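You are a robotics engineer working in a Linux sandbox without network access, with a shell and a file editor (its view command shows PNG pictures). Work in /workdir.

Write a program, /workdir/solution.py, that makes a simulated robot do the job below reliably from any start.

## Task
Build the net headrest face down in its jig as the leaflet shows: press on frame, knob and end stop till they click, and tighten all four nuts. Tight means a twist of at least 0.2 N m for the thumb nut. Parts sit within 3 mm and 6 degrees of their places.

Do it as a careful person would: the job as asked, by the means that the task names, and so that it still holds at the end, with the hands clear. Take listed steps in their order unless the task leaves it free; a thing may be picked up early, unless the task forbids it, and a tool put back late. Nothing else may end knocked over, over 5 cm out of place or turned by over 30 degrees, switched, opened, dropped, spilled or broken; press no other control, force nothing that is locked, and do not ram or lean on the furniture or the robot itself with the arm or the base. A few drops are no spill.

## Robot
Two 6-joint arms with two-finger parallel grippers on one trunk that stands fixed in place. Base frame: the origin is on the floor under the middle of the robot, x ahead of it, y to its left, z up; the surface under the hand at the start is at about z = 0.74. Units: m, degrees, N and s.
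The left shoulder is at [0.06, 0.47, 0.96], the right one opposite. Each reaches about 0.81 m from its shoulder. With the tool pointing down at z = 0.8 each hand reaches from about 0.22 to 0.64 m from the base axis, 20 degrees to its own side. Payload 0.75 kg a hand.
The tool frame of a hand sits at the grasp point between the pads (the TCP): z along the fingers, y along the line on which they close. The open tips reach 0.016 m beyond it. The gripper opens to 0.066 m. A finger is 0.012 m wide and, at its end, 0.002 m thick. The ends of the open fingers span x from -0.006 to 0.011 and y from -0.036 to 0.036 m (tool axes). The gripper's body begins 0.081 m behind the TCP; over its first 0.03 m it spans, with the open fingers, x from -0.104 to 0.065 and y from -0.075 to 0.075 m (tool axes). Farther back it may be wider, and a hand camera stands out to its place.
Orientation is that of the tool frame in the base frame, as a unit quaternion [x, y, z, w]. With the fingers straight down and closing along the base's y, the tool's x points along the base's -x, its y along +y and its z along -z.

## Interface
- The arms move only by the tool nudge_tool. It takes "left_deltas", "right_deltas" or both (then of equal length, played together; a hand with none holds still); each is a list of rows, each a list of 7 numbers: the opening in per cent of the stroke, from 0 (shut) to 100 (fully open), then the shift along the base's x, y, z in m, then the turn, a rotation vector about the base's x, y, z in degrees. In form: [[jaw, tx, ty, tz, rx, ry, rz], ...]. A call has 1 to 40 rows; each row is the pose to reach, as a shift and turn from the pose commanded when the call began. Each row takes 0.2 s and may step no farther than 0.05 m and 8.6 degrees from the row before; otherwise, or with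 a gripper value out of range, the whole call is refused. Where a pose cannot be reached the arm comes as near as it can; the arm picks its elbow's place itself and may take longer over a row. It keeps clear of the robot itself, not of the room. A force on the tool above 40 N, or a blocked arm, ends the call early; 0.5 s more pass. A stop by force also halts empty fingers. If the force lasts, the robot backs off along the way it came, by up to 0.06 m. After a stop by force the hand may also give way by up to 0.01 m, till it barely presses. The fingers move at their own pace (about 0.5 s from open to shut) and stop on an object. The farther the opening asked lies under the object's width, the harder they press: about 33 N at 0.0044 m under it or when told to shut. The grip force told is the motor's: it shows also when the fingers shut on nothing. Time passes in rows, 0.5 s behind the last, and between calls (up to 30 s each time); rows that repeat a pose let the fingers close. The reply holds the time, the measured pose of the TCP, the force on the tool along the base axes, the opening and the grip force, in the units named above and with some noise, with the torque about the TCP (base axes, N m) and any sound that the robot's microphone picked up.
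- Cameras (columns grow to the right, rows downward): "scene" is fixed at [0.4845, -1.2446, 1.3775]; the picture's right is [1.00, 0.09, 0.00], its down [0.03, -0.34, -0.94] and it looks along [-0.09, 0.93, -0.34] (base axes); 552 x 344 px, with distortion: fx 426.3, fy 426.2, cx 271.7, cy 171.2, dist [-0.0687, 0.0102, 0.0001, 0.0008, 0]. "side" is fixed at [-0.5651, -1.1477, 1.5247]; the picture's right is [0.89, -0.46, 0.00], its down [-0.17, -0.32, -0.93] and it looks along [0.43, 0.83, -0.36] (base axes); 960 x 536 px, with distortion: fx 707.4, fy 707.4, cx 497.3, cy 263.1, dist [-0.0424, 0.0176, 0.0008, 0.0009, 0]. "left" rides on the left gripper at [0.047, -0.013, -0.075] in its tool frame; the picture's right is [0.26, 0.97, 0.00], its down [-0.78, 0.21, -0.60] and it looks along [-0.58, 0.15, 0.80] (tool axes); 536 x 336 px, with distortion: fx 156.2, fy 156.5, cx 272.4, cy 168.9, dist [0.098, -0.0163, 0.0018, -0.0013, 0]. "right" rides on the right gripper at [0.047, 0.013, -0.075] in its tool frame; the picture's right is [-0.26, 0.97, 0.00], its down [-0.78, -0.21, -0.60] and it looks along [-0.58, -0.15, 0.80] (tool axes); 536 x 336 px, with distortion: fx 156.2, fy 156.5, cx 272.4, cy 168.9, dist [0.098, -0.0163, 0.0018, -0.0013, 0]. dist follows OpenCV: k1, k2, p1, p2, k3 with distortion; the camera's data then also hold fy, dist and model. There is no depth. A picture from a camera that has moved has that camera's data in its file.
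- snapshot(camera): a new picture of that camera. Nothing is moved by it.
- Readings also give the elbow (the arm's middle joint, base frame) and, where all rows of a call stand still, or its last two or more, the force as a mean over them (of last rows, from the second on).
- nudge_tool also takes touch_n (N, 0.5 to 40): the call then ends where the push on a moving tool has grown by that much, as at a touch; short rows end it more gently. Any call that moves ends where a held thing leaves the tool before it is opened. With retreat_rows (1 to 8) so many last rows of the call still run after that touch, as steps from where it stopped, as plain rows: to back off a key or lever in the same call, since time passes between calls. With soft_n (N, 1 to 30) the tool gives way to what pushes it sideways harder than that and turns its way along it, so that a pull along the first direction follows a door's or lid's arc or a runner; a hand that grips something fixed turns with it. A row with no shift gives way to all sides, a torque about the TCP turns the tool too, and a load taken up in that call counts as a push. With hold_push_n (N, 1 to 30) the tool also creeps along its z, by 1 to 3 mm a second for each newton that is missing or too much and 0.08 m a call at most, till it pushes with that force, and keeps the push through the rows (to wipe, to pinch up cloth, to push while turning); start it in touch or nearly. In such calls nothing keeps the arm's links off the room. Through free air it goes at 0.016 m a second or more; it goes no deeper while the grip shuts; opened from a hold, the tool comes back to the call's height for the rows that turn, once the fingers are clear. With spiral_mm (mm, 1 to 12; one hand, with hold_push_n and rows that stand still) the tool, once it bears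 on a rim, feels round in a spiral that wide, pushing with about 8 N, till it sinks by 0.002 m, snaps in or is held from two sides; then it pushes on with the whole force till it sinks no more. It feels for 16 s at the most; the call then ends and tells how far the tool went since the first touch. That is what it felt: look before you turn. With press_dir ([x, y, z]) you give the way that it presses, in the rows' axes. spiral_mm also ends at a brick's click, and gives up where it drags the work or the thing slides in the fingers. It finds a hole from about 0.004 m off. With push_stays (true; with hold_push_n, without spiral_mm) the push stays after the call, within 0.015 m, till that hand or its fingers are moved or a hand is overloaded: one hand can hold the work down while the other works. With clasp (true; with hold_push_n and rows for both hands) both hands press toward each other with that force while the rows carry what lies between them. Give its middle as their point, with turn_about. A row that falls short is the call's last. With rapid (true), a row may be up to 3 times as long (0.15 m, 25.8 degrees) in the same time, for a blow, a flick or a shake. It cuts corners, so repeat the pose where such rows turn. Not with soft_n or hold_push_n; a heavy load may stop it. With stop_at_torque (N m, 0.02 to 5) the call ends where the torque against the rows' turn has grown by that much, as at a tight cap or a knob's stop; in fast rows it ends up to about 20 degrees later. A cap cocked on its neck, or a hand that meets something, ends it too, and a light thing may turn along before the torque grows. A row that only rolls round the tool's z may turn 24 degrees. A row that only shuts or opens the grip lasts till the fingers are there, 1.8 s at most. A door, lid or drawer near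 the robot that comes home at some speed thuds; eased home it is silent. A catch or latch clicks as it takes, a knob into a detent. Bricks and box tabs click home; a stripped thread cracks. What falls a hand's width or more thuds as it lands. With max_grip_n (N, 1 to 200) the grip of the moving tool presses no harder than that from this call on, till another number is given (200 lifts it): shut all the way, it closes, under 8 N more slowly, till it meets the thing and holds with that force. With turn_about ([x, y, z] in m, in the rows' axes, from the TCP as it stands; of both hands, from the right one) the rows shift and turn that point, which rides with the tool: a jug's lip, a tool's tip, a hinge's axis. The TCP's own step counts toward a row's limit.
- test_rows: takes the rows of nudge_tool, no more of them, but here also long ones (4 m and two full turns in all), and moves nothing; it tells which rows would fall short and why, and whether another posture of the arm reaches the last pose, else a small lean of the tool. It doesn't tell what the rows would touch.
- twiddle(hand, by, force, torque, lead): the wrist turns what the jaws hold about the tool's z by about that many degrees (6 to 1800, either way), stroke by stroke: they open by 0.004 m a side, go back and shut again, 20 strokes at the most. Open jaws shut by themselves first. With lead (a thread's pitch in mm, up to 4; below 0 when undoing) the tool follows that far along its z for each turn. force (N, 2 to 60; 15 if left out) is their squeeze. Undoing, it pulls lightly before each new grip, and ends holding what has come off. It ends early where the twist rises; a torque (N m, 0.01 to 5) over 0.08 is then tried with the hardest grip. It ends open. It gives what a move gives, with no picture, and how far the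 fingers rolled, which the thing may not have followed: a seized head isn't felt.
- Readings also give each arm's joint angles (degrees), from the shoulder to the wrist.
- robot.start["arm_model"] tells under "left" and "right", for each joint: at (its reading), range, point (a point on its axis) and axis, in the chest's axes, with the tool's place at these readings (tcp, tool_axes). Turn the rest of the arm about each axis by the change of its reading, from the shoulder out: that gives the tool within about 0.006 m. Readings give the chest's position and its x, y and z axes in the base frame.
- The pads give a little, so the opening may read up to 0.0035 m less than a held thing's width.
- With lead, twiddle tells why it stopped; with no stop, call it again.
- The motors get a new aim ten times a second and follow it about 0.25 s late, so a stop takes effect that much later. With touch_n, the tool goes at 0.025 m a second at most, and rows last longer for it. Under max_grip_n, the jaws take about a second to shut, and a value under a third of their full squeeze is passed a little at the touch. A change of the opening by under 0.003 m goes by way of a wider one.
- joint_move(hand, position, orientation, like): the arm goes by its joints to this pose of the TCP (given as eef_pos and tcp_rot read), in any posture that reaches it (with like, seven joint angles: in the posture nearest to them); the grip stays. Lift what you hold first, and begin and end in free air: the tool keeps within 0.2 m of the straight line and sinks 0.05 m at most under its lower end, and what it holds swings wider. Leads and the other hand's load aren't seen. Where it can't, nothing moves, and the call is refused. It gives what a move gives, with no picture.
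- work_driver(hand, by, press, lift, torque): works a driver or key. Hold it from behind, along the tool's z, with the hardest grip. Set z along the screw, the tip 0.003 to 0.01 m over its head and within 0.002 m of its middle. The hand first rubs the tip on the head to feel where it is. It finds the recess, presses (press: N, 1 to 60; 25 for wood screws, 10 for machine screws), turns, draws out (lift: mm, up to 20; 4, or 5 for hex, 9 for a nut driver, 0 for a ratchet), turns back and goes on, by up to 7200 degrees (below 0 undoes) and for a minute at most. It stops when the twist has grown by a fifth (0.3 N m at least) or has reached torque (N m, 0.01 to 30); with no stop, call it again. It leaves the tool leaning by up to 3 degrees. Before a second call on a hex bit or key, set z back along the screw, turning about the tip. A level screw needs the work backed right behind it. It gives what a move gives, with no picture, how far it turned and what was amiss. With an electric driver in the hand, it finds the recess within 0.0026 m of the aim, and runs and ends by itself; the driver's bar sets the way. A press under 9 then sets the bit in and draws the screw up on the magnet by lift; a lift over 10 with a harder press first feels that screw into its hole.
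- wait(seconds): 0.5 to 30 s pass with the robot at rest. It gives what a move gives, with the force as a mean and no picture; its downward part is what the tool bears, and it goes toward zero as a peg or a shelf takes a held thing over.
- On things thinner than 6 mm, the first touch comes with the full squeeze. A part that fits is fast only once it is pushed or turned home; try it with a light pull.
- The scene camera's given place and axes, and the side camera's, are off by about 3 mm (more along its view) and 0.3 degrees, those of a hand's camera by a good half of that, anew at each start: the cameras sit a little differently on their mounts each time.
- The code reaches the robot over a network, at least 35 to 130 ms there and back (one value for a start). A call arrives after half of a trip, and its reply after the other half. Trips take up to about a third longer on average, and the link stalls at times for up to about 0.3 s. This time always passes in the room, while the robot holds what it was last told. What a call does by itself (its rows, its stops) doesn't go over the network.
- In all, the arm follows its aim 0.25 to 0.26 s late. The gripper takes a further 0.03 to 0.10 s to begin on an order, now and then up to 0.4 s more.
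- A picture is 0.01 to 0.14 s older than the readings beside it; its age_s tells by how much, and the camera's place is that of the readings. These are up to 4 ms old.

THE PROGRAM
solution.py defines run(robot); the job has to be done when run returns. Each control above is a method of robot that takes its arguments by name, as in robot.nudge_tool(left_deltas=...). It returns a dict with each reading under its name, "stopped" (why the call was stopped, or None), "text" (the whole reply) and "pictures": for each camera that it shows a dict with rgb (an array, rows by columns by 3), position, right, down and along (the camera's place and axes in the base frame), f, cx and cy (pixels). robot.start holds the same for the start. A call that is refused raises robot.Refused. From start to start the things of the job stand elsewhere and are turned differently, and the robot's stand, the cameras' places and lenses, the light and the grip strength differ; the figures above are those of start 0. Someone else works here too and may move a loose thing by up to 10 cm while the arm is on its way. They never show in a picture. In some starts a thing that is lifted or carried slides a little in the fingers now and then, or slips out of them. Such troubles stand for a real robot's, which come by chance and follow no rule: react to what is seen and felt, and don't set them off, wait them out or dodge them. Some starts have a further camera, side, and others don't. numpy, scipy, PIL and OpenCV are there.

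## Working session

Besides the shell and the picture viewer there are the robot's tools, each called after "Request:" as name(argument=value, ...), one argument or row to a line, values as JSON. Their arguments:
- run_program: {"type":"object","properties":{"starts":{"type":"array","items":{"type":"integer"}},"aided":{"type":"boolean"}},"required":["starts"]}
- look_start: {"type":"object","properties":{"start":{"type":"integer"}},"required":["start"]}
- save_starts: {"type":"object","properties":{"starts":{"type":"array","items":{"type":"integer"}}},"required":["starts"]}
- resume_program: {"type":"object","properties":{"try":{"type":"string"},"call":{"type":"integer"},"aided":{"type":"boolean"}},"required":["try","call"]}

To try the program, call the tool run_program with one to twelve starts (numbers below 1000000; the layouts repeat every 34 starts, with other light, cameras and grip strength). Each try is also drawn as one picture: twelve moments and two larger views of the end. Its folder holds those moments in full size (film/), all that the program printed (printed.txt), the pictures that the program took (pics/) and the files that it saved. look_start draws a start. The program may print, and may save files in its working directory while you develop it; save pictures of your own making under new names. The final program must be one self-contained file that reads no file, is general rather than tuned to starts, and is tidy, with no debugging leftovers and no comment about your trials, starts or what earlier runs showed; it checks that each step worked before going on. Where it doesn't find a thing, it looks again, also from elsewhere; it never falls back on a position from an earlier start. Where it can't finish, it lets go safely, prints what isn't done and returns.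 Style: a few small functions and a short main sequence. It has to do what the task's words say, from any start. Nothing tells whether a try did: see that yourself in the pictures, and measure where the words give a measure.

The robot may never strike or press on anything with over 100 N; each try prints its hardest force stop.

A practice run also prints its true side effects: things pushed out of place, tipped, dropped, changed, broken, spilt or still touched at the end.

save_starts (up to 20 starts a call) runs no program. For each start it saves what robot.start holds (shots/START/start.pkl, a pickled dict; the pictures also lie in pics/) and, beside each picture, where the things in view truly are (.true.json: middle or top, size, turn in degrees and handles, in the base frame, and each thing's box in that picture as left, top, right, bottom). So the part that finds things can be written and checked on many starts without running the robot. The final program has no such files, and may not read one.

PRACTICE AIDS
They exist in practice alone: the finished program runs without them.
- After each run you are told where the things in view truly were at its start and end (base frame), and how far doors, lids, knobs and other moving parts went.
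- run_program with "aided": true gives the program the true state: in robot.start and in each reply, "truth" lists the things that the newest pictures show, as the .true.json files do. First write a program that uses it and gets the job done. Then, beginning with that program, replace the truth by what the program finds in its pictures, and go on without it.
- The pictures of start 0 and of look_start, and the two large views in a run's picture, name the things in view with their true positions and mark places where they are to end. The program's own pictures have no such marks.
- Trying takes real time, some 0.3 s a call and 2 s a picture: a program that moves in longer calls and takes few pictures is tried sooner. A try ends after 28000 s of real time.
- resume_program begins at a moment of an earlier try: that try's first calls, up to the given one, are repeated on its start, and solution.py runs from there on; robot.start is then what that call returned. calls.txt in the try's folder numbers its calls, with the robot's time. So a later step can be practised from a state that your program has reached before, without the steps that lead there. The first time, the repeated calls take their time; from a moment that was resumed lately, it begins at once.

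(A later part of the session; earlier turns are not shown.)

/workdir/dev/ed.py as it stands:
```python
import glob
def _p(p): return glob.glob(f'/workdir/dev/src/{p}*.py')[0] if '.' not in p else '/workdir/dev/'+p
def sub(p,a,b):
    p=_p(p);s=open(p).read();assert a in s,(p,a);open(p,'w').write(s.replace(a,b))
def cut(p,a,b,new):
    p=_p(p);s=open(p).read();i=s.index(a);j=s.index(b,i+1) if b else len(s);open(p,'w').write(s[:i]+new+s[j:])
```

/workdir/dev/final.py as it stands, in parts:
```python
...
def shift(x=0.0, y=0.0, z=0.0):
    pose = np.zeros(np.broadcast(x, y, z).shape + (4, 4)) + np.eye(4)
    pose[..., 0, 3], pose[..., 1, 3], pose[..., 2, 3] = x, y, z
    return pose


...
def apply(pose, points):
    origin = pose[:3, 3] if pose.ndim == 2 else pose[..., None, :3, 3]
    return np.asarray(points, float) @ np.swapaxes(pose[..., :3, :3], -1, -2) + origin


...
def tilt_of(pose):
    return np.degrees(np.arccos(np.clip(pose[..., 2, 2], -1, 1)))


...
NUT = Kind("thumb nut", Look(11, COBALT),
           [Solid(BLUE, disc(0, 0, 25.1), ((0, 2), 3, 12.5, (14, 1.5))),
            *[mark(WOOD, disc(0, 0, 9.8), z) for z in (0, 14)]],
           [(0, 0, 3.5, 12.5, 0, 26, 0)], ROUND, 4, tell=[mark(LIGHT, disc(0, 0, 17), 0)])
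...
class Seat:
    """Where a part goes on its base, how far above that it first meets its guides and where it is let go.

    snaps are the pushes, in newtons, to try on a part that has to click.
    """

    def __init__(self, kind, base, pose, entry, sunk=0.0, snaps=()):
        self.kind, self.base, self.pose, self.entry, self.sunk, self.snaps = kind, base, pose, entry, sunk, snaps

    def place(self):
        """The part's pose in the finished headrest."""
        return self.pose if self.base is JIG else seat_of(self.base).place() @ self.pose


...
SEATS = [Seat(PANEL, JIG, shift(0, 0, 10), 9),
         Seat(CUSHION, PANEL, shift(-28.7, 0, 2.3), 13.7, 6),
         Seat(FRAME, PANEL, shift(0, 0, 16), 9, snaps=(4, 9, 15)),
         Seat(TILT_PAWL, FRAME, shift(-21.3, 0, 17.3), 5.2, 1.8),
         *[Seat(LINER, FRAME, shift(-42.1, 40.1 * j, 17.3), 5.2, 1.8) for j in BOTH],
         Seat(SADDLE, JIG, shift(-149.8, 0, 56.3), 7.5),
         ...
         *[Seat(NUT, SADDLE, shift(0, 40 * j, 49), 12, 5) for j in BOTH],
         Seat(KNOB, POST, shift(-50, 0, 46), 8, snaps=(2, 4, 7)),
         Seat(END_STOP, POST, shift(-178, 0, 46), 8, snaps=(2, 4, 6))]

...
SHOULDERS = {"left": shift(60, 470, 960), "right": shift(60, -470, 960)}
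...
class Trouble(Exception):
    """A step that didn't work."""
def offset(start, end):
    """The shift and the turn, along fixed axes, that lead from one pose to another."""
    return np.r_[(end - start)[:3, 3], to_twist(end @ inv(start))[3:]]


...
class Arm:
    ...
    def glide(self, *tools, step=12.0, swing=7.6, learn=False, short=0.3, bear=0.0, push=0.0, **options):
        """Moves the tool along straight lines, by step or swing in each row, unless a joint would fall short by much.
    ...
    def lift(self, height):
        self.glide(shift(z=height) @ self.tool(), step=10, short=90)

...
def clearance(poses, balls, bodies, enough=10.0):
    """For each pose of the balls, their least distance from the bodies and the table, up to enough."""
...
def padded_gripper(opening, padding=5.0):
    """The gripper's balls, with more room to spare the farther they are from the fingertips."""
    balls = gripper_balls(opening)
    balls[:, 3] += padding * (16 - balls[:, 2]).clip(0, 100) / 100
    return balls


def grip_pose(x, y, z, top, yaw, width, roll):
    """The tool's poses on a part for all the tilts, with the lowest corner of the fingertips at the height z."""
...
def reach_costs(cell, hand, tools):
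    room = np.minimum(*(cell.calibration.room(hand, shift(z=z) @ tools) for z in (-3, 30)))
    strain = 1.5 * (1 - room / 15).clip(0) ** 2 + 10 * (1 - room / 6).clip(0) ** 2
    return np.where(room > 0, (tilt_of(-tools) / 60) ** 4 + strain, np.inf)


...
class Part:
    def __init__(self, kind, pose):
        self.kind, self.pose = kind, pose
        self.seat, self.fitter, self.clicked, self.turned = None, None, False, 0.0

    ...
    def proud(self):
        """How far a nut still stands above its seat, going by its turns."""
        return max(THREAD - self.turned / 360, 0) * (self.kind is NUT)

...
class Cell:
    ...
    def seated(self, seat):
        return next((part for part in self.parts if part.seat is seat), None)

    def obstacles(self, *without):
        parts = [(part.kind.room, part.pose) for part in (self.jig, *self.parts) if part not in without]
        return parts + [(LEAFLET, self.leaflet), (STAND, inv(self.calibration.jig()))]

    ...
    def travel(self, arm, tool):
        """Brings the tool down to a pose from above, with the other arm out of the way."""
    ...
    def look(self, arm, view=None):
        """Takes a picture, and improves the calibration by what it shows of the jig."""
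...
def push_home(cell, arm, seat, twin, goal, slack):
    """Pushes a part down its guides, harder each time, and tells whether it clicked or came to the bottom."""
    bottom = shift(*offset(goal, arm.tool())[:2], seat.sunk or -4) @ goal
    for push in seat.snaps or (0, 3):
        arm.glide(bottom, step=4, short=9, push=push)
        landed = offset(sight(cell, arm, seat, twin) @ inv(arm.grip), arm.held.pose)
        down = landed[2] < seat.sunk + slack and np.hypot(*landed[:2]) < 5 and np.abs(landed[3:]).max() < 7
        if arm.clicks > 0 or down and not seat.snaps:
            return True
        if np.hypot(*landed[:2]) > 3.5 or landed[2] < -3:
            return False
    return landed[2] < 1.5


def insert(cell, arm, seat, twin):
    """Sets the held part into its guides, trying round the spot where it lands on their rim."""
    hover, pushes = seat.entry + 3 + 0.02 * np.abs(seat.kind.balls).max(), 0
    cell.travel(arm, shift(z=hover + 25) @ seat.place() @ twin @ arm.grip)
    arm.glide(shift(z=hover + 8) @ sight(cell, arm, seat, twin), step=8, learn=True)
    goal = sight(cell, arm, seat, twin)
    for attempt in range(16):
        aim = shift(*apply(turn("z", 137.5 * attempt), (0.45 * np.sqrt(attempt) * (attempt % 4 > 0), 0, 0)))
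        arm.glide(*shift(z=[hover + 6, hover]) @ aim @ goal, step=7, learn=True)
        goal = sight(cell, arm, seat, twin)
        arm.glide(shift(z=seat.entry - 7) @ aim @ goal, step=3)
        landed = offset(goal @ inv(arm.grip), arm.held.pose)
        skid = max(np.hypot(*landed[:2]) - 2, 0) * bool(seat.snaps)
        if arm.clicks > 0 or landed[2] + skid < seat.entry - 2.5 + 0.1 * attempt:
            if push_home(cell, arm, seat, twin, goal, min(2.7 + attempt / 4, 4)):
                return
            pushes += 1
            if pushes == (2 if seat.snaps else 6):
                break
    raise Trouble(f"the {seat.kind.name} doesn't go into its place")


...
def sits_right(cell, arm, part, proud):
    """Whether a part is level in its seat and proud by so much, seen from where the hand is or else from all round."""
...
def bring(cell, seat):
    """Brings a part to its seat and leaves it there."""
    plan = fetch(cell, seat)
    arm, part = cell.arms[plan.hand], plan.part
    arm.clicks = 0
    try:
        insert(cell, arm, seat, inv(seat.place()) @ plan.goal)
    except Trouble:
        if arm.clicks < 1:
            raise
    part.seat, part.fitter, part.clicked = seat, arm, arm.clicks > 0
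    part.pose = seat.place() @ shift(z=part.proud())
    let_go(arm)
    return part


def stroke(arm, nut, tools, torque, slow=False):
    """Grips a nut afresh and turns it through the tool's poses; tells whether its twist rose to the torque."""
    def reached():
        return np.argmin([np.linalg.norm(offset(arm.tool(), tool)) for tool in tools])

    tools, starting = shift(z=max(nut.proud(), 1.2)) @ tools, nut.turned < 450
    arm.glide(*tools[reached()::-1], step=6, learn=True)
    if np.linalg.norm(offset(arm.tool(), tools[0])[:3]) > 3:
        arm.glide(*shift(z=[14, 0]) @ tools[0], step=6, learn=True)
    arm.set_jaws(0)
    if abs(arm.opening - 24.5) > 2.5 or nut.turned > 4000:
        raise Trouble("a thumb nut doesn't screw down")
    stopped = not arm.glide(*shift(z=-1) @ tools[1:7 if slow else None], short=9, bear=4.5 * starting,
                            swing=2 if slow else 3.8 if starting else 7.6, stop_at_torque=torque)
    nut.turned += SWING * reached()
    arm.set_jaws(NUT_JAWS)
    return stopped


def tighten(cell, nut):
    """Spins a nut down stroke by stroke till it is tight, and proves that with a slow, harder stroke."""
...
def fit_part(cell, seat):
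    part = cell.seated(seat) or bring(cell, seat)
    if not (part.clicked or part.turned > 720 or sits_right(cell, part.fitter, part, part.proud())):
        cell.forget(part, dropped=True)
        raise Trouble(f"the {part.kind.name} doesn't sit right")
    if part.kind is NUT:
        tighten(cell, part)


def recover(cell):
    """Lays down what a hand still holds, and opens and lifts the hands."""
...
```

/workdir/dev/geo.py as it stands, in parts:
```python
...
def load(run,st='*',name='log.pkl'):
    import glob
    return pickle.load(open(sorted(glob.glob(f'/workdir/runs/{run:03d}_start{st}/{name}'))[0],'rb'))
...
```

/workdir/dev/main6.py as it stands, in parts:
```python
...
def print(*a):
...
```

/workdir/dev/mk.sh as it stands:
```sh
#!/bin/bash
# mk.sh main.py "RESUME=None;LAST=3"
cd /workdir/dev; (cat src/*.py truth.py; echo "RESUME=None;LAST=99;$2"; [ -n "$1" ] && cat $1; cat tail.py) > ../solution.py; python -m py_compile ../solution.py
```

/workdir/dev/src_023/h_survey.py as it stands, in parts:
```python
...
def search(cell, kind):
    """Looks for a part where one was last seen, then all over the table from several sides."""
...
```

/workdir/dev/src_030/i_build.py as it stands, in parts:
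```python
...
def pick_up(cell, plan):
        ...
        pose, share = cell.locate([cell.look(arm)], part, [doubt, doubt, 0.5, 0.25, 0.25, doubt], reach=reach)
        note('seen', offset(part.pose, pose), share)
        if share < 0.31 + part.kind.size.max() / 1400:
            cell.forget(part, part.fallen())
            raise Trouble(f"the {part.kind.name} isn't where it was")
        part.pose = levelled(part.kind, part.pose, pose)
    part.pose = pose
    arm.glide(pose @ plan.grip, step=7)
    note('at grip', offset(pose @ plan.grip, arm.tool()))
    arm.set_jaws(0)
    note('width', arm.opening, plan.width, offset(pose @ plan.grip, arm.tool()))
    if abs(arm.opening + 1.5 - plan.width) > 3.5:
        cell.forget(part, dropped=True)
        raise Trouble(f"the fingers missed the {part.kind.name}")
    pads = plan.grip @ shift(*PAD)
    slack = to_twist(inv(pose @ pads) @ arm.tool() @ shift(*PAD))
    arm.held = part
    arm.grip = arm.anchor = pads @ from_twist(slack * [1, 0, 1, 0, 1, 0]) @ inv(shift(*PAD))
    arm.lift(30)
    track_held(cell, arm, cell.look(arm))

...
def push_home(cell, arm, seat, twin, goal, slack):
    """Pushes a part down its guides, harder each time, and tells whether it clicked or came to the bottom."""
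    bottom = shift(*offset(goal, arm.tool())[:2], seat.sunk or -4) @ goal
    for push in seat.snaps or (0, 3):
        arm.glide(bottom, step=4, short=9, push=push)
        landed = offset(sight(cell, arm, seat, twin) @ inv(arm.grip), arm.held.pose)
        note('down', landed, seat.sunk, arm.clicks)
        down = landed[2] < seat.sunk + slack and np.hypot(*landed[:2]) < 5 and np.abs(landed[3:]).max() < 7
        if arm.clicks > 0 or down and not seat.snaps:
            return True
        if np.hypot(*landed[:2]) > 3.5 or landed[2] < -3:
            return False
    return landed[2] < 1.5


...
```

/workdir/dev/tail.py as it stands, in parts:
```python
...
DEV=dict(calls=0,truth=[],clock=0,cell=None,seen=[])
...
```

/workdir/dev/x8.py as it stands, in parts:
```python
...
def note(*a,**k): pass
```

```bash
cd /workdir/dev; grep -n "def press" -r src_0* | head; sed -n '/^FRAME = /,/^[A-Z_]* = Kind/p' src/b_parts.py | head -40; sed -n '/^KNOB = /,/^KINDS/p' src/b_parts.py; cat > sn.py <<'E'
import pickle,glob,re,sys
for d in sorted(glob.glob('/workdir/runs/0[23]*_start*')):
    if int(d.split('/')[-1][:3])<int(sys.argv[1]): continue
    try: f=open(d+'/log.pkl','rb')
    except: continue
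    S=[]
    try:
        while 1:
            e=pickle.load(f)
            if isinstance(e.get('r'),dict):
                t=e['r'].get('text','')
                if 'heard' in t and ('snap' in t.split('heard')[-1] or 'pop' in t.split('heard')[-1]): S.append((e['call'],t.split('heard:')[-1].strip()))
    except EOFError: pass
    st=[(int(l.split()[0]),re.search(r'== step \d+ (.*) cpu',l).group(1)) for l in open(d+'/notes.txt') if '== step' in l]
    R=[([k for c,k in st if c<call][-1],t) for call,t in S]
    if R!=[('frame','snap'),('knob','snap'),('end stop','snap')]: print(d[-14:],R,st[-1:] )
E
python sn.py 23
```

```text
src_023/e_arm.py:130:    def press(self, force, rows=5, **options):
FRAME = Kind("frame", Look(12, BLACK),
             [Solid(DARK, (0, 0, 123.2, 263.5, 38), (0, 14.3), [(18, 0, 52.3, 225, 18.4)]),
              *[Solid(SHADED, (x, y, dx + 5, dy + 5, 0), (14.3, 22.4), [(x, y, dx, dy, 0)])
                for x, y, dx, dy in ((-42.1, 40.2, 25.2, 17.2), (-42.1, -40.2, 25.2, 17.2), (-21.3, 0, 15.2, 25.2))],
              *[Solid(SHADED, disc(-42.1, 64.3 * j, 17.4), (14.3, 31.7)) for j in BOTH],
              *[stud(-42.1, 64.3 * j, 31.7, 58) for j in BOTH]],
             [(-34.9, y, 3, 14.3, 90, 53.5, abs(y / 22) ** 3) for y in range(-60, 61, 15)]
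             + [(-21.3, 0, 15.8, 22.4, 0, 30.2, 9)])
TILT_PAWL = Kind("tilt pawl", Look(10, ORANGE), [Solid(RED, (0, 0, 14, 24, 1.8), (0, 13.4))],
KNOB = Kind("knob", Look(25, PALE),
            [Solid(ANY, disc(0, 0, 19.5), (0, 20)), Solid(ANY, disc(0, 0, 27.5), (20, 25.8, (28, 2.2)))],
            [(0, 0, 17, 25.8, 0, 28, 0)], ROUND, lean=20)
KINDS = (PANEL, FRAME, POST, SADDLE, COVER, CUSHION, LIFT_PAWL, TILT_PAWL, END_STOP, NUT, CLAMP, KNOB, LINER)
ns/023_start35 [('frame', 'snap')] [(275, 'liner')]
ns/023_start36 [] [(117, 'cushion')]
ns/023_start42 [] [(353, 'clamp')]
ns/023_start52 [] [(116, 'cushion')]
ns/023_start58 [('frame', 'snap')] [(409, 'cover')]
ns/023_start60 [('tilt pawl', 'snap'), ('end stop', 'snap'), ('knob', 'snap')] [(834, '')]
ns/023_start61 [] [(41, 'net panel')]
ns/023_start63 [('tilt pawl', 'snap'), ('end stop', 'snap'), ('knob', 'snap')] [(988, '')]
ns/024_start37 [('frame', 'snap')] [(676, 'thumb nut')]
ns/024_start39 [('frame', 'snap')] [(1143, 'thumb nut')]
ns/024_start44 [('frame', 'snap'), ('end stop', 'snap')] [(1345, 'knob')]
ns/024_start45 [('frame', 'snap')] [(616, 'lift pawl')]
ns/024_start49 [] []
ns/024_start50 [] []
ns/025_start40 [] []
ns/025_start43 [('frame', 'snap'), ('thumb nut', 'pop'), ('thumb nut', 'snap'), ('end stop', 'snap'), ('knob', 'snap')] [(952, 'knob')]
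ns/025_start46 [] []
ns/025_start47 [] [(149, 'frame')]
ns/025_start48 [('frame', 'snap'), ('end stop', 'snap')] [(1040, 'knob')]
ns/025_start51 [('frame', 'snap'), ('end stop', 'snap'), ('knob', 'snap')] [(896, 'knob')]
ns/025_start53 [('frame', 'snap'), ('end stop', 'snap\nstops so far: 1, the hardest at 40 N'), ('knob', 'snap\nstops so far: 1, the hardest at 40 N')] [(901, 'knob')]
ns/025_start54 [('frame', 'snap'), ('end stop', 'snap'), ('knob', 'snap')] [(862, 'knob')]
ns/026_start55 [('frame', 'snap')] [(1850, 'thumb nut')]
ns/026_start57 [('frame', 'snap')] [(855, 'thumb nut')]
ns/026_start62 [] [(166, 'net panel')]
ns/026_start64 [('frame', 'snap')] [(195, 'tilt pawl')]
ns/026_start65 [('frame', 'snap')] [(603, 'thumb nut')]
ns/026_start70 [('frame', 'snap\nstops so far: 6, the hardest at 40 N'), ('knob', 'snap\nstops so far: 6, the hardest at 40 N'), ('end stop', 'snap\nstops so far: 6, the hardest at 40 N')] [(1385, 'end stop')]
ns/027_start67 [('frame', 'snap')] [(332, 'liner')]
ns/029_start69 [('frame', 'snap')] [(1005, 'thumb nut')]
ns/029_start76 [('frame', 'snap'), ('thumb nut', 'pop'), ('thumb nut', 'snap'), ('knob', 'snap'), ('end stop', 'snap')] [(1302, 'end stop')]
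s/030_start104 [('tilt pawl', 'snap'), ('knob', 'snap'), ('end stop', 'snap')] [(1431, 'end stop')]
```

```bash
cd /workdir/dev; cat src/f_plan.py
```

```text
# ---------------------------------------------------------------- planning

TILTS, ROLLS = np.arange(-56, 57, 8.0), (-14, -8, 0, 8, 14)
SPARES = ((20, 0), (11, 0.7), (6, 15))
DETOUR = 4.0
SWING, NUT_JAWS, THREAD = 7.5, 37.0, 5.7
FOLDING = np.array([0, -1, 1.2, 0, -0.2, 0])


def clearance(poses, balls, bodies, enough=10.0):
    """For each pose of the balls, their least distance from the bodies and the table, up to enough."""
    centres = apply(poses, balls[:, :3])
    radii = np.broadcast_to(balls[:, 3], centres.shape[:-1])
    gaps = np.minimum(centres[..., 2] - radii, enough)
    corners = list(itertools.product(*zip(centres.reshape(-1, 3).min(0), centres.reshape(-1, 3).max(0))))
    for shape, pose in bodies:
        box, margin = apply(inv(pose), corners), radii.max() + enough
        if (box.min(0) < shape.high + margin).all() and (box.max(0) > shape.low - margin).all():
            local = apply(inv(pose), centres)
            near = np.maximum(shape.low - local, local - shape.high).max(-1) - radii < gaps
            gaps[near] = np.minimum(gaps[near], shape.distance(local[near]) - radii[near])
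    return gaps.min(-1)


def padded_gripper(opening, padding=5.0):
    """The gripper's balls, with more room to spare the farther they are from the fingertips."""
    balls = gripper_balls(opening)
    balls[:, 3] += padding * (16 - balls[:, 2]).clip(0, 100) / 100
    return balls


def grip_pose(x, y, z, top, yaw, width, roll):
    """The tool's poses on a part for all the tilts, with the lowest corner of the fingertips at the height z."""
    opening = width * np.cos(np.radians(roll)) + (top - z) * np.sin(np.radians(abs(roll)))
    lean = turn("x", roll) @ turn("y", 180 - TILTS) @ inv(shift(*PAD))
    tips = apply(lean, TIPS - [0, np.sign(roll) * opening / 2, 0])
    aside = -np.sign(roll) * width / 2 - tips[..., 1].mean(-1)
    return shift(x, y) @ turn("z", yaw) @ shift(0, aside, z - tips[..., 2].min(-1)) @ lean, opening


@functools.cache
def grips_of(kind):
    """The tool poses, openings and costs of all the ways to hold a kind of part."""
    poses, openings, costs = [], [], []
    flips, rolls = (0,) if 180 in kind.twins else HALF_TURN, (0,) if kind.twins == ROUND else ROLLS
    for (x, y, z, top, yaw, width, cost), flip, roll in itertools.product(kind.grips, flips, rolls):
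        if top - z - width * np.tan(np.radians(abs(roll))) > 2:
            grips, opening = grip_pose(x, y, z, top, yaw + flip, width, roll)
            fits = clearance(shift(z=100) @ grips, padded_gripper(opening + 12), [(kind.shape, shift(z=100))]) > 0
            leaning = ((TILTS - kind.lean) / 30) ** 2 + (TILTS.clip(16) / 16 - 1) ** 2 / 2 + abs(roll) / 2
            poses += list(grips[fits])
            openings += [opening] * fits.sum()
            costs += list(cost + leaning[fits])
    return np.array(poses), np.array(openings), np.array(costs)


@functools.cache
def all_grips_of(kind):
    """The same with grips from all other sides too, for a part that has fallen over."""
    poses, openings, costs = map(list, grips_of(kind))
    length = kind.size * (kind.size == kind.size.max()) * (kind.size > 60)
    closings = [np.eye(4), ACROSS] + [turn("z", 90)] * (kind.twins != ROUND)
    for closing, angle, flip, back, share in itertools.product(
            closings, range(0, 360, 15), (0,) if 180 in kind.twins else HALF_TURN, (-2, 2.5, 5.5),
            (-0.3, 0, 0.3) if length.any() else (0,)):
        pose = (shift(*kind.middle + share * length) @ closing @ turn("y", angle) @ turn("z", flip)
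                @ inv(shift(*PAD) @ shift(z=back)))
        x, y, z = (apply(inv(pose), kind.shape.skin[0]) - TIPS.mean(0)).T
        y = y[(z < -0.5) & (np.abs(x) < 7.5 - 0.3 * z)]
        if len(y) > 9 and np.ptp(y) < 48:
            pose = pose @ shift(y=(y.max() + y.min()) / 2)
            if clearance(shift(z=300) @ pose, padded_gripper(np.ptp(y) + 12), [(kind.shape, shift(z=300))]) > 0:
                poses.append(pose)
                openings.append(int(np.ptp(y)))
                costs.append(1 + ((back + 2) / 5) ** 2 + 8 * abs(share))
    return np.array(poses), np.array(openings), np.array(costs)


@functools.cache
def skew_grips_of(kind):
    """The same with each grip leaning toward either finger too, for a part that has fallen into a narrow place."""
    poses, openings, costs = all_grips_of(kind)
    leans, skew = shift(*PAD) @ turn("x", [0, -12, 12]) @ inv(shift(*PAD)), np.array([[0], [1], [1]])
    return np.vstack(poses @ leans[:, None]), np.ravel(openings + 1.5 * skew), np.ravel(costs + 6 * skew)


def reach_costs(cell, hand, tools):
    room = np.minimum(*(cell.calibration.room(hand, shift(z=z) @ tools) for z in (-3, 30)))
    strain = 1.5 * (1 - room / 15).clip(0) ** 2 + 10 * (1 - room / 6).clip(0) ** 2
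    return np.where(room > 0, (tilt_of(-tools) / 60) ** 4 + strain, np.inf)


def stand_costs(cell, hand, tools, balls):
    """What it costs that the robot, going by its own readings, would find the hand close to its stand."""
    read = links(hand, cell.calibration.readings(hand, tools).T)[-1]
    return 30 * (1 - clearance(read, balls, [(STAND, np.eye(4))], 18) / 18) ** 2


def grip_costs(cell, hand, kind, ways, pose, bodies, spare, lowest=0.0):
    """For each twin and grip, what it costs to come down on a part at pose with jaws that are wider by spare."""
    grips, widths, _ = ways(kind)
    tools, tight = (pose @ turn("z", kind.twins))[:, None] @ grips, spare == SPARES[-1][0]
    costs = reach_costs(cell, hand, tools) + 1.5 * cell.repeats(hand, tools)
    for width in set(widths):
        some = np.isfinite(costs) & (widths == width)
        if some.any():
            balls = padded_gripper(min(width + spare, STROKE), 0 if tight else 5)
            gap = clearance(shift(z=[lowest, lowest + 12, 32]) @ tools[some][:, None], balls, bodies, 4).min(-1)
            cramped = 1.5 * (1 - gap / 4) ** 2 - 4 * gap.clip(None, 0) + stand_costs(cell, hand, tools[some], balls)
            costs[some] += np.where(gap > (-7 if tight else 0), cramped, np.inf)
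    return costs


class Plan:
    """A way for one hand to take a part from one pose to another."""

    def __init__(self, cell, hand, part, start, goal, sunk=0.0):
        kind, hemmed_in = part.kind, part.distance(*cell.jig.body()) < 45
        ways = grips_of if not part.fallen() else skew_grips_of if hemmed_in else all_grips_of
        (grips, widths, costs), bodies = ways(kind), cell.obstacles(part)
        take = np.array([grip_costs(cell, hand, kind, ways, start, bodies, spare) + extra
                         for spare, extra in SPARES[:2 + part.fallen()]])
        put = grip_costs(cell, hand, kind, ways, goal, bodies, 6.5, sunk)
        self.take_costs, self.put_costs = costs + take.min((0, 1)), costs + put.min(0)
        k = np.argmin(self.take_costs + put.min(0))
        spare, twin = np.unravel_index(take[..., k].argmin(), take.shape[:2])
        self.hand, self.part, self.cost = hand, part, self.take_costs[k] + put[:, k].min()
        self.grips = turn("z", kind.twins)[:, None] @ grips
        self.grip, self.width, self.opening = grips[k], widths[k], min(widths[k] + SPARES[spare][0], STROKE)
        self.start = start @ turn("z", kind.twins[twin])
        self.goal = goal @ turn("z", kind.twins[put[:, k].argmin()])


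def cheapest(plans):
    return min(plans, key=lambda plan: plan.cost)


def plan_carry(cell, *what):
    return cheapest(Plan(cell, hand, *what) for hand in SHOULDERS)


def table_spots(kind, rest):
    """Some poses in which a kind of part could rest on the table, and the points that it would cover there."""
    x, y, yaw = np.random.default_rng(0).uniform((-280, -480, 0), (90, 480, 360), (4000, 3)).T
    spots = shift(x, y) @ turn("z", yaw) @ rest
    covered = apply(spots, kind.balls[:, :3])[..., :2]
    on_table = ((covered > (-291, -570)) & (covered < (290, 570))).all((1, 2))
    return spots[on_table], covered[on_table]


def table_gaps(x, y, shape, pose):
    """How far the points of a grid on the table are from a body."""
    return shape.distance(apply(inv(pose), [level_grid(x, y, z) for z in (3, 25)])).min(0)


def room_beside(covered, shape, pose):
    """For each set of points on the table, their least distance from a body."""
    gaps = table_gaps(np.arange(-300, 300, 5), np.arange(-600, 600, 5), shape, pose)
    return values_at(gaps.T, (covered + [300, 600]) / 5).min(1)


def free_spots(cell, part, rest, reserved=()):
    """Poses in which a part could rest clear of everything, and what their lack of room costs."""
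    spots, covered = table_spots(part.kind, rest)
    room = np.min([room_beside(covered, *body) for body in [*cell.obstacles(part), *reserved]], axis=0)
    return spots[room > 12], (1 - room[room > 12] / 35).clip(0) * 2 + (-230 - spots[room > 12, 0, 3]).clip(0) / 40


def spot_costs(cell, plans, spots, costs):
    """Roughly what it costs to have a part on each spot in a hand, given each plan's costs of its grips."""
    options = []
    for plan, own in zip(plans, costs):
        own = np.broadcast_to(own, plan.grips.shape[:2]).ravel()
        some = np.argsort(own)[:16 + 2 * len(plan.grips)]
        tools = spots[:, None] @ plan.grips.reshape(-1, 4, 4)[some]
        total = reach_costs(cell, plan.hand, tools) + own[some]
        tools, total = tools[range(len(spots)), total.argmin(1)], total.min(1)
        if (reached := np.isfinite(total)).any():
            total[reached] += 5 * (clearance(tools[reached], padded_gripper(30), cell.obstacles(plan.part), 1) < -1)
        options.append(total)
    return np.min(options, axis=0)


def stopover_costs(cell, plans, spots):
    """Roughly what it costs to lay a part on each spot and to take it on from there."""
    return (spot_costs(cell, plans, spots, [plan.take_costs for plan in plans]) / 3
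            + spot_costs(cell, plans, spots, [plan.put_costs for plan in plans]))


def plan_stopover(cell, part, seat, limit=np.inf, reserved=()):
    """A carry to the free spot from which the part is best taken to its seat, if that costs less than limit."""
    plans, best = [Plan(cell, hand, part, part.pose, seat.place(), seat.sunk) for hand in SHOULDERS], None
    spots, cramped = free_spots(cell, part, part.kind.rest, reserved)
    guesses = stopover_costs(cell, plans, spots) + cramped
    for k in np.argsort(guesses)[:8]:
        if guesses[k] + 0.5 < limit:
            first = plan_carry(cell, part, part.pose, spots[k])
            second = plan_carry(cell, part, spots[k], seat.place(), seat.sunk)
            cost = max(first.cost / 3, first.cost - 6) + second.cost + cramped[k]
            if cost < limit:
                best, limit = first, cost
    return best


def plan_removal(cell, part, *reserved):
    """A carry to a spot where a part can wait for its turn."""
    return plan_stopover(cell, part, seat_of(part.kind), reserved=[(OVERHANG, np.eye(4)), *reserved])


def shut_in(cell, seat):
    """The loose parts that could hardly be taken any more once a seat is filled."""
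    def cost(part, bodies):
        return min((grips_of(part.kind)[2] + grip_costs(cell, hand, part.kind, grips_of, part.pose, bodies, 16)).min()
                   for hand in SHOULDERS)

    fixed, added = cell.obstacles(*cell.loose()), (seat.kind.room, seat.place())
    return [part for part in cell.loose() if part.kind is not seat.kind and part.distance(*added) < 170
            and (part.distance(*added) < 8 or cost(part, [*fixed, added]) > cost(part, fixed) + DETOUR)]


def plan_room(cell, part, spot, needed):
    """A carry that takes away the nearest of the other parts within the needed distance of this one at a spot."""
    gaps = {other: other.distance(part.kind.shape, spot) for other in cell.loose() if other is not part}
    moves = (plan_removal(cell, other, (part.kind.shape, spot))
             for other in sorted(gaps, key=gaps.get) if gaps[other] < needed)
    return next(filter(None, moves), None)


def plan_clearing(cell, part, plans):
    """A carry that makes room to grip a part, or else at a spot where it could change hands."""
    if np.isinf([plan.take_costs for plan in plans]).all():
        return plan_room(cell, part, part.pose, 120)
    spots, covered = table_spots(part.kind, part.kind.rest)
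    free = np.min([room_beside(covered, *body) for body in cell.obstacles(*cell.loose())], axis=0) > 15
    crowd = sum(room_beside(covered[free], *other.body()) < 20 for other in cell.loose() if other is not part)
    return plan_room(cell, part, spots[free][np.argmin(stopover_costs(cell, plans, spots[free]) + DETOUR * crowd)], 20)


def plan_righting(cell, part):
    """A carry that lays a fallen part in the open, right way up or else so that the next carry can turn it further."""
    plans, onward = [Plan(cell, hand, part, part.pose, part.pose) for hand in SHOULDERS], 0
    for rests in filter(None, part.kind.rests):
        options, leans = [(np.inf, None)], []
        for rest in rests:
            tools = rest @ plans[0].grips
            lean = np.where(clearance(tools, padded_gripper(30), []) > 0, (tilt_of(-tools) / 60) ** 4, np.inf)
            spots, guesses = free_spots(cell, part, rest, [(OVERHANG, np.eye(4))])
            guesses += spot_costs(cell, plans, spots, [plan.take_costs + lean for plan in plans])
            guesses += spot_costs(cell, plans, spots, [onward + lean] * 2)
            for k in np.argsort(guesses)[:min(4, np.isfinite(guesses).sum())]:
                there = [Plan(cell, hand, part, part.pose, spots[k]) for hand in SHOULDERS]
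                cost = cheapest(there).cost + min((plan.put_costs + onward).min() for plan in there)
                options.append((cost + guesses[k] + apply(rest, part.kind.middle)[2] / 4, cheapest(there)))
            leans.append(lean.min(0))
        if plan := min(options, key=lambda option: option[0])[1]:
            return plan
        onward = np.min(leans, axis=0)
    return None


def plan_laying(cell, arm):
    """A spot nearby where the hand can lay its part down, the way it holds it."""
    part = arm.held
    rests = [rest @ turn("z", twin) for rests in part.kind.rests for rest in rests for twin in part.kind.twins]
    spots, costs = free_spots(cell, part, max(rests, key=lambda rest: rest[2, :3] @ part.pose[2, :3]))
    costs += reach_costs(cell, arm.hand, spots @ arm.grip) + np.linalg.norm((spots - part.pose)[:, :2, 3], axis=1) / 150
    some = np.argsort(costs)[:200]
    gaps = clearance(spots[some] @ arm.grip, padded_gripper(arm.opening + 10), cell.obstacles(part))
    return spots[some[np.argmin(costs[some] - gaps)]]


def plan_next(cell, seat, detours_left):
    """The next carry toward filling a seat, and whether it is the last."""
    for part in filter(Part.fallen, cell.loose()):
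        if plan := plan_righting(cell, part) or plan_room(cell, part, part.pose, 60):
            return plan, False
    for part in shut_in(cell, seat) if detours_left else ():
        if plan := plan_removal(cell, part):
            return plan, False
    plans = {part: [Plan(cell, hand, part, part.pose, seat.place(), seat.sunk) for hand in SHOULDERS]
             for part in cell.loose(seat.kind)}
    direct = cheapest(sum(plans.values(), []))
    limit = direct.cost - DETOUR
    best = min(plan.put_costs.min() for plan in plans[direct.part])
    if detours_left and limit > best:
        detours = [plan_stopover(cell, part, seat, limit) for part in plans]
        if limit > best + 2 * DETOUR and not any(detours):
            detours = [plan_clearing(cell, direct.part, plans[direct.part])]
        if any(detours):
            return cheapest(filter(None, detours)), False
    if np.isinf(limit):
        raise Trouble(f"no hand gets a grip on the {seat.kind.name}")
    return direct, True


def plan_strokes(cell, nut, place):
    """The hand, and the tool's poses, for a long clockwise stroke round a nut's axis."""
    grips, _, costs = grips_of(NUT)
    tools, options = (place @ turn("z", -np.arange(0, 360, SWING)))[:, None] @ grips, []
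    gaps = clearance(tools, padded_gripper(NUT_JAWS), cell.obstacles(nut), 4)
    cramped = np.where(gaps > 1, (1 - gaps / 4) ** 2, np.inf)
    for hand in SHOULDERS:
        worst = cost = costs + 2 * reach_costs(cell, hand, tools) + cramped
        for steps in range(1, 25):
            worst = np.maximum(worst, np.roll(cost, -steps, 0))
            first, k = np.unravel_index(worst.argmin(), worst.shape)
            options.append((worst[first, k] + 60 / steps, hand, np.roll(tools[:, k], -first, 0)[:steps + 1]))
    return min(options, key=lambda option: option[0])[1:]


def skim(tools, balls, bodies, margin, lifts):
    """Raises the lifts of a row of tool poses till the balls pass over the bodies, on gentle slopes."""
    low = np.ones(len(tools), bool)
    for _ in range(32):
        if low.any():
            low[low] = clearance(shift(z=lifts[low]) @ tools[low], balls, bodies, margin) < margin - 0.1
            lifts = lifts + 6 * low
    heights, way = tools[:, 2, 3] + lifts, np.arange(len(tools))
    return (heights - 25 * (np.abs(way - way[:, None]) - 1).clip(0)).max(1) - tools[:, 2, 3]


def plan_path(cell, arm, goal):
    """Joint postures that lead the arm to the goal posture with room to spare, carrying what it holds low."""
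    calibration, hand, bodies = cell.calibration, arm.hand, cell.obstacles(arm.held)
    balls, margin, options = padded_gripper(max(arm.opening, arm.jaws)), 24, []
    if arm.held:
        points = apply(inv(arm.grip), arm.held.kind.balls[:, :3])
        balls, margin = np.vstack([balls, np.c_[points, 1 + 0.12 * np.linalg.norm(points - PAD, axis=1)]]), 14
    for fold in (0, 12, 25, 40):
        turned = np.abs(goal - arm.joints)
        shares = np.linspace(0, 1, 3 + int(max(turned[:3].max() / 3.5, turned.max() / 8, fold / 3)))[:, None]
        swing = arm.joints + shares * (goal - arm.joints) + np.sin(np.pi * shares) * fold * FOLDING
        tools, lifts = np.array([calibration.tool(hand, joints) for joints in swing]), np.zeros(len(swing))
        if arm.held:
            lifts[1:-1] = margin - clearance(tools[1:-1], balls, [], np.inf)
        tools = np.array([tools[0], *shift(z=skim(tools, balls, bodies, margin, lifts)) @ tools, tools[-1]])
        poses = np.vstack([steps_to(a, b, 40, 12) for a, b in zip(tools, tools[1:])])
        path = [calibration.joints(hand, pose).clip(*LIMITS) for pose in poses]
        gap = clearance(np.array([calibration.tool(hand, joints) for joints in path[:-1]]), balls, bodies).min()
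        options.append((gap - fold / 20, path))
        if gap > 9:
            break
    return max(options, key=lambda option: option[0])[1]
```

```bash
cd /workdir/dev; W=150 ./f.sh 30 104 355 380 | head -30;  W=150 ./f.sh 30 104 397 407 | head -30; cat > ag.py <<'E'
import glob,re,numpy as np
V=[]
for f in sorted(glob.glob('/workdir/runs/0*_start*/notes.txt')):
    if int(f.split('/')[-2][:3])<28: continue
    for l in open(f):
        m=re.search(r' plan (.*) (left|right) (\S+)',l)
        if m: k,c=m.group(1),float(m.group(3))
        m=re.search(r'at grip \[(.*)\]',l)
        if m:
            v=np.array(m.group(1).split(),float);V.append(v)
            if np.linalg.norm(v[:3])>3.3: print(f.split('/')[-2],l.split()[0],k,c,v)
V=np.array(V);print(len(V),np.percentile(V[:,2],[1,5,50,95,99]),np.percentile(np.hypot(*V.T[:2]),[50,95,99]))
E
python ag.py; grep -n "^END_STOP" -A4 src/b_parts.py;  grep -n "^LINER" -A6 src/b_parts.py
```

```text
356 884s seen [0.5 0.9 -0.1 0.1 0.0 -1.2] 0.84
358 886s seen [-0.1 -0.0 -0.3 0.1 0.0 0.5] 0.81
360 888s seen [0.1 0.1 -0.5 0.2 0.0 0.5] 0.72
361 890s at grip [-1.6 0.2 -4.2 -0.1 0.3 -0.1]
362 891s width 23.20 24.00 [-1.4 0.1 -3.7 -0.1 0.3 -0.4]
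364 893s held [-0.3 -0.1 0.1 -0.3 0.6 0.0] 0.57 [-1.0 -0.2 1.3 -0.6 2.7 0.2] 0.58
366 901s held [-0.3 -0.1 0.3 0.1 -0.6 -0.5] 0.65 [-0.1 -0.1 0.1 0.1 -1.2 -0.8] 0.64
369 907s plan liner left 16.99 [-2.2 8.9 23.9] [90.0 -14.0 -140.0] [-42.1 40.1 43.3]
372 920s seen [0.5 -0.4 -0.1 -0.1 0.0 -1.7] 0.80
374 922s seen [-0.1 0.1 -0.2 -0.1 0.0 0.6] 0.78
376 924s seen [0.3 -0.1 -0.3 -0.0 0.0 0.1] 0.75
377 925s at grip [1.4 -1.5 2.2 -0.2 -0.2 0.2]
378 926s width 4.40 25.73 [1.6 -1.7 2.9 -0.1 -0.4 0.3]
378 926s TROUBLE the fingers missed the liner
378 926s truth [-42.0 -41.0 51.0] 178.00 0 [43.0 59.0]
378 926s truth [-232.0 -24.0 8.0] 159.00 0 [0.0 16.0]
378 926s == step 5 liner cpu 147
397 1006s fallen liner 1:1.63-0.00 175:1.35-0.08 95:1.32-0.05 83:1.40-0.04 [-218.5 -29.7 8.3]
397 1006s found fallen liner 1.63 [-218.3 -30.1 8.0] 0.00
397 1006s truth [-42.0 -41.0 51.0] 178.00 0 [43.0 59.0]
397 1006s truth [-219.0 -29.0 8.0] 155.00 0 [0.0 16.0]
397 1006s plan liner right 20.56 [9.9 1.9 20.9] [-0.0 -14.0 -132.0] [-42.1 40.1 43.3]
400 1026s seen [-0.6 0.6 -0.1 -0.0 -0.0 -1.2] 0.81
402 1028s seen [-0.0 0.4 -0.1 0.0 -0.0 1.0] 0.77
404 1030s seen [0.3 0.2 -0.2 0.0 -0.0 -0.4] 0.77
405 1032s at grip [0.5 -0.2 0.1 -0.3 0.1 -0.2]
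406 1033s width 0.00 17.10 [2.4 0.2 3.8 -0.1 -0.3 -0.5]
406 1033s TROUBLE the fingers missed the liner
406 1033s truth [-42.0 -41.0 51.0] 178.00 0 [43.0 59.0]
406 1033s truth [-219.0 -29.0 8.0] 155.00 0 [0.0 16.0]
406 1033s == step 5 liner cpu 168
029_start69 721 thumb nut 54.66 [ 4.1 -3.5 19.  -0.7 -1.4  0.3]
029_start69 732 thumb nut 55.08 [ 2.8 -4.5 14.4 -2.3 -0.3  1.5]
029_start69 758 thumb nut 22.54 [ 0.3 -2.2 13.8 -0.4 -0.3  0.5]
029_start69 784 thumb nut 20.04 [ 1.8 -1.9  5.7 -0.5 -0.2  0.1]
029_start72 120 cushion 2.15 [ 0.9 -2.   2.5 -0.2 -0.2  0.1]
029_start72 254 liner 0.63 [ 2.  -1.6  2.5 -0.4 -0.4 -0. ]
029_start76 344 liner 2.58 [ 2.2  1.   4.   0.3 -0.7  0.1]
029_start78 437 thumb nut 0.22 [ 1.9  1.6  3.   0.6 -0.3 -0.1]
029_start84 329 clamp 2.42 [ 1.9 -1.7  3.  -0.2 -0.5 -0.1]
029_start95 243 clamp 1.16 [ 1.6  1.8  3.3  0.5 -0.2  0.1]
029_start95 468 clamp 0.22 [ 2.8  0.5  2.5  0.3 -0.7 -0.1]
030_start104 361 liner 1.63 [-1.6  0.2 -4.2 -0.1  0.3 -0.1]
030_start104 430 liner 60.17 [ 0.4 -2.8  3.3 -0.4 -0.4  0.1]
030_start104 1291 thumb nut 1.08 [ 1.9  1.2  3.5  0.3 -0.4  0.1]
030_start105 273 liner 14.13 [-0.3  2.5 -2.9  0.1  0.2  0.2]
030_start108 271 saddle 0.12 [-1.4 -1.9 -3.4 -0.3  0.3  0.1]
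030_start109 227 frame 19.75 [ 1.5  2.1  2.9  0.  -0.1 -0.1]
030_start109 342 saddle 0.71 [ 1.6  1.   3.   0.2 -0.3  0.1]
030_start109 422 clamp 6.78 [ 2.3  2.5  1.6  0.4 -0.5  0.1]
030_start109 1023 thumb nut 0.1 [ 1.6  1.9  2.4  0.6 -0.3  0.2]
030_start111 515 post 1.31 [-1.   1.7 -3.2  0.5  0.7  0. ]
030_start122 81 net panel 1.94 [ 3.2 -1.8  2.  -0.2 -0.5  0.1]
030_start122 151 frame 2.67 [ 4.1  1.4  1.6  0.2 -0.6  0.3]
030_start122 284 saddle 5.34 [ 2.6  1.4  4.1  0.4 -0.7 -0.2]
030_start122 608 thumb nut 0.66 [-0.4  2.3 -2.9  0.3  0.6 -0. ]
562 [-2.656 -1.3    0.2    1.995  3.695] [0.81542345 2.30748191 2.88667464]
146:END_STOP = Kind("end stop", Look(11, SCARLET), [Solid(RED, disc(0, 0, 22), (0, 12.3, (13.8, 1.5)))],
147-                [(0, 0, 3.5, 12.3, 0, 22, 0)], ROUND, tell=[mark(DARK, disc(0, 0, 8.2), 0)], lean=8)
148-KNOB = Kind("knob", Look(25, PALE),
149-            [Solid(ANY, disc(0, 0, 19.5), (0, 20)), Solid(ANY, disc(0, 0, 27.5), (20, 25.8, (28, 2.2)))],
150-            [(0, 0, 17, 25.8, 0, 28, 0)], ROUND, lean=20)
105:LINER = Kind("liner", Look(12, PALE),
106-             [Solid(WHITE, (0, 7.9, 24, 15.8, 0), (-8.1, 8.1), [disc(0, 16, 12.8)], ACROSS),
107-              *[mark(LIGHT, (9.2 * i, 0, 5.4, 16, 0.5), 15.8) for i in BOTH]],
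108-             [(0, 0, 5.5, 15.6, 90, 24, 0), (0, 0, 4.5, 11, 0, 16, 1.5)], HALF_TURN, 2)
109-SADDLE = Kind("saddle", Look(22, BLACK),
110-              [Solid(DARK, (0, 0, 43.8, 108, 6), (0, 8)),
111-               *[Solid(DARK, (0, y * j, 43.8, 24, radius), (8, top)) for j in BOTH
```

```bash
cd /workdir/dev; cat > e32.py <<'E'
from ed import *
sub('b_parts','''    snaps are the pushes, in newtons, to try on a part that has to click.
    """

    def __init__(self, kind, base, pose, entry, sunk=0.0, snaps=()):
        self.kind, self.base, self.pose, self.entry, self.sunk, self.snaps = kind, base, pose, entry, sunk, snaps
''','''    snaps are the pushes, in newtons, to try on a part that has to click, and spots where a finger can press on it.
    """

    def __init__(self, kind, base, pose, entry, sunk=0.0, snaps=(), spots=()):
        self.kind, self.base, self.pose, self.entry, self.sunk = kind, base, pose, entry, sunk
        self.snaps, self.spots = snaps, spots
''')
sub('b_parts',"9, snaps=(4, 9, 15)),","9, snaps=(4, 9, 15),\n              spots=((-47, 0, 14.3), (-30, 95, 14.3), (-30, -95, 14.3))),")
sub('b_parts',"snaps=(2, 4, 7))","snaps=(2, 4, 7), spots=[(0, 0, 28)])")
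sub('b_parts',"snaps=(2, 4, 6))","snaps=(2, 4, 6), spots=[(0, 0, 13.8)])")
sub('f_plan','''def skim(''','''def plan_press(cell, spot):
    """The hand, and the tool's pose, for bearing on a spot with the fingertips, if there is one."""
    tools = np.vstack([grip_pose(*spot, spot[2], yaw, 0, 0)[0] for yaw in range(0, 360, 15)])
    gaps = clearance(shift(z=7) @ tools, padded_gripper(4), cell.obstacles(), 6)
    options = [(cost + 6 - gap, hand, tool) for hand in SHOULDERS
               for cost, gap, tool in zip(reach_costs(cell, hand, tools), gaps, tools) if gap > 1 and np.isfinite(cost)]
    return min(options, key=lambda option: option[0])[1:] if options else None


def skim(''')
sub('g_cell',"self.seat, self.fitter, self.clicked, self.turned = None, None, False, 0.0","self.seat, self.fitter, self.turned = None, None, 0.0")
sub('g_cell','''    def obstacles(self''','''    def clicks(self):
        """The clicks that were heard, less those that are due and those of parts that came off again."""
        return sum(arm.clicks for arm in self.arms.values())

    def obstacles(self''')
sub('i_build','''    arm.clicks = 0
''','''    arm.clicks -= cell.clicks()
''')
sub('i_build',"        if arm.clicks < 1:\n","        if cell.clicks() < 1:\n")
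sub('i_build',"if arm.clicks > 0 or down","if cell.clicks() > 0 or down")
sub('i_build',"if arm.clicks > 0 or landed","if cell.clicks() > 0 or landed")
sub('i_build',"seat.sunk, arm.clicks)","seat.sunk, cell.clicks())")
sub('i_build','''    part.seat, part.fitter, part.clicked = seat, arm, arm.clicks > 0
    part.pose = seat.place() @ shift(z=part.proud())
''','''    part.seat, part.fitter, part.pose = seat, arm, seat.place() @ shift(z=part.proud())
    arm.clicks -= bool(seat.snaps)
''')
sub('i_build','''def stroke(''','''def press_home(cell):
    """Presses with the fingertips on the parts that have to click, while a click is due; tells whether none is."""
    for seat, spot in 2 * [(seat, spot) for seat in SEATS[::-1] if cell.seated(seat) for spot in seat.spots]:
        if cell.clicks() < 0 and (plan := plan_press(cell, apply(seat.place(), spot))):
            arm, tool = cell.arms[plan[0]], plan[1]
            arm.jaws = 4
            cell.travel(arm, shift(z=25) @ tool)
            cell.look(arm)
            for push in seat.snaps:
                if cell.clicks() < 0:
                    arm.glide(shift(z=-3) @ tool, step=5, short=9, push=push)
                    note('press', seat.kind.name, spot, push, offset(tool, arm.tool()), tilt_of(-tool), cell.clicks())
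            arm.lift(35)
    return cell.clicks() >= 0


def stroke(''')
sub('i_build','''    if not (part.clicked or part.turned > 720 or sits_right(cell, part.fitter, part, part.proud())):
''','''    if not (press_home(cell) if seat.snaps else part.turned > 720 or sits_right(cell, part.fitter, part, part.proud())):
''')
sub('i_build','''    if part.kind is NUT:
        tighten(cell, part)
''','''    if part.kind is NUT:
        tighten(cell, part)
    if not press_home(cell):
        raise Trouble("a part that came loose doesn't click again")
''')
sub('i_build','''    note('at grip', offset(pose @ plan.grip, arm.tool()))
''','''    note('at grip', offset(pose @ plan.grip, arm.tool()))
    if 1.8 < np.linalg.norm(offset(pose @ plan.grip, arm.tool())[:3]) < 6:
        arm.glide(pose @ plan.grip)
        note('closer', offset(pose @ plan.grip, arm.tool()))
''')
E
python e32.py; grep -n "clicked" src/*.py *.py | grep -v "^final\|^e3\|^e2" | head; cat >> main6.py <<'E'
_push_home=push_home
def push_home(cell,arm,seat,twin,goal,slack):
    if DEV['mode']=='soft' and seat.snaps and seat not in DEV.setdefault('softed',[]):
        DEV['softed'].append(seat);return True
    return _push_home(cell,arm,seat,twin,goal,slack)
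_press_home=press_home
def press_home(cell):
    r=_press_home(cell)
    if DEV['mode']=='soft' and DEV['seat'] is SEATS[-1] and not DEV.get('faked'):
        DEV['faked']=1;cell.arms['left'].clicks-=1;_press_home(cell);cell.arms['left'].clicks+=1
    return r
E
./mk.sh main6.py "TIGHT=1;AIDED=0;MODES={0:'soft',2:'soft'}"; timeout 500 python mock.py 2 2>&1 | tail -3; ls -d /workdir/dev/mock*; grep -h press $(ls -td /tmp/*mock*2*/ /workdir/dev/*mock*2*/ 2>/dev/null | head -1)/notes.txt | head -20
```

```text
src/i_build.py:93:    """Pushes a part down its guides, harder each time, and tells whether it clicked or came to the bottom."""
l None 29 gap -1 at 28 jump 5 t 0.08 [283 290 293 293 292 288 280 268 252 233 210 185 156 126 112] 
890 1910s ALL DONE
mock 2 done at 1917 s, cpu 104
/workdir/dev/mock.py
/workdir/dev/mockx.py
841 1742s press end stop (0, 0, 13.8) 2 [-0.4 -0.6 -4.4 -0.2 0.1 0.0] 0.00 -1
842 1745s press end stop (0, 0, 13.8) 4 [-0.4 -0.6 -4.9 -0.2 0.1 0.0] 0.00 -1
843 1749s press end stop (0, 0, 13.8) 6 [-0.6 -0.8 -5.9 -0.3 0.2 0.0] 0.00 -1
847 1758s press knob (0, 0, 28) 2 [-0.4 -0.4 -4.3 -0.1 0.1 -0.0] 24.00 -1
848 1761s press knob (0, 0, 28) 4 [-0.9 -0.7 -5.8 -0.2 0.3 -0.0] 24.00 -1
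849 1765s press knob (0, 0, 28) 7 [-1.5 -1.2 -8.0 -0.5 0.5 -0.0] 24.00 -1
854 1785s press frame (-30, 95, 14.3) 4 [-1.3 0.9 -6.3 0.3 0.4 -0.0] 32.00 -1
855 1789s press frame (-30, 95, 14.3) 9 [-2.9 2.1 -10.3 0.7 0.8 -0.1] 32.00 -1
856 1792s press frame (-30, 95, 14.3) 15 [-4.9 3.3 -15.0 1.0 1.4 -0.1] 32.00 -1
861 1813s press frame (-30, -95, 14.3) 4 [-1.4 -0.7 -6.0 -0.2 0.4 0.0] 32.00 -1
862 1816s press frame (-30, -95, 14.3) 9 [-3.1 -1.7 -9.6 -0.5 0.8 0.1] 32.00 -1
863 1820s press frame (-30, -95, 14.3) 15 [-5.2 -2.7 -13.9 -0.8 1.4 0.2] 32.00 -1
867 1830s press end stop (0, 0, 13.8) 2 [-0.5 -0.6 -4.4 -0.2 0.1 0.0] 0.00 -1
868 1834s press end stop (0, 0, 13.8) 4 [-0.4 -0.5 -4.9 -0.2 0.1 0.0] 0.00 -1
869 1837s press end stop (0, 0, 13.8) 6 [-0.6 -0.8 -5.9 -0.3 0.2 0.0] 0.00 -1
873 1846s press knob (0, 0, 28) 2 [-0.4 -0.4 -4.3 -0.1 0.1 -0.0] 24.00 -1
874 1850s press knob (0, 0, 28) 4 [-0.9 -0.7 -5.8 -0.2 0.3 -0.0] 24.00 -1
875 1853s press knob (0, 0, 28) 7 [-1.5 -1.2 -8.0 -0.5 0.6 -0.0] 24.00 -1
880 1874s press frame (-30, 95, 14.3) 4 [-1.3 0.9 -6.3 0.3 0.4 -0.0] 32.00 -1
881 1877s press frame (-30, 95, 14.3) 9 [-2.9 2.1 -10.3 0.7 0.8 -0.1] 32.00 -1
```

```bash
cd /workdir/dev; cat > e33.py <<'E'
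from ed import *
sub('i_build','''    arm.clicks -= cell.clicks()
''','''    if seat.snaps:
        arm.clicks -= cell.clicks()
''')
E
python e33.py; ./mk.sh main6.py "TIGHT=1;AIDED=0;MODES={138:'soft',143:'soft',123:'soft',130:'soft'}"; timeout 500 python mock.py 0 2>&1 | tail -1
```

```text
mock 0 done at 1710 s, cpu 86
```

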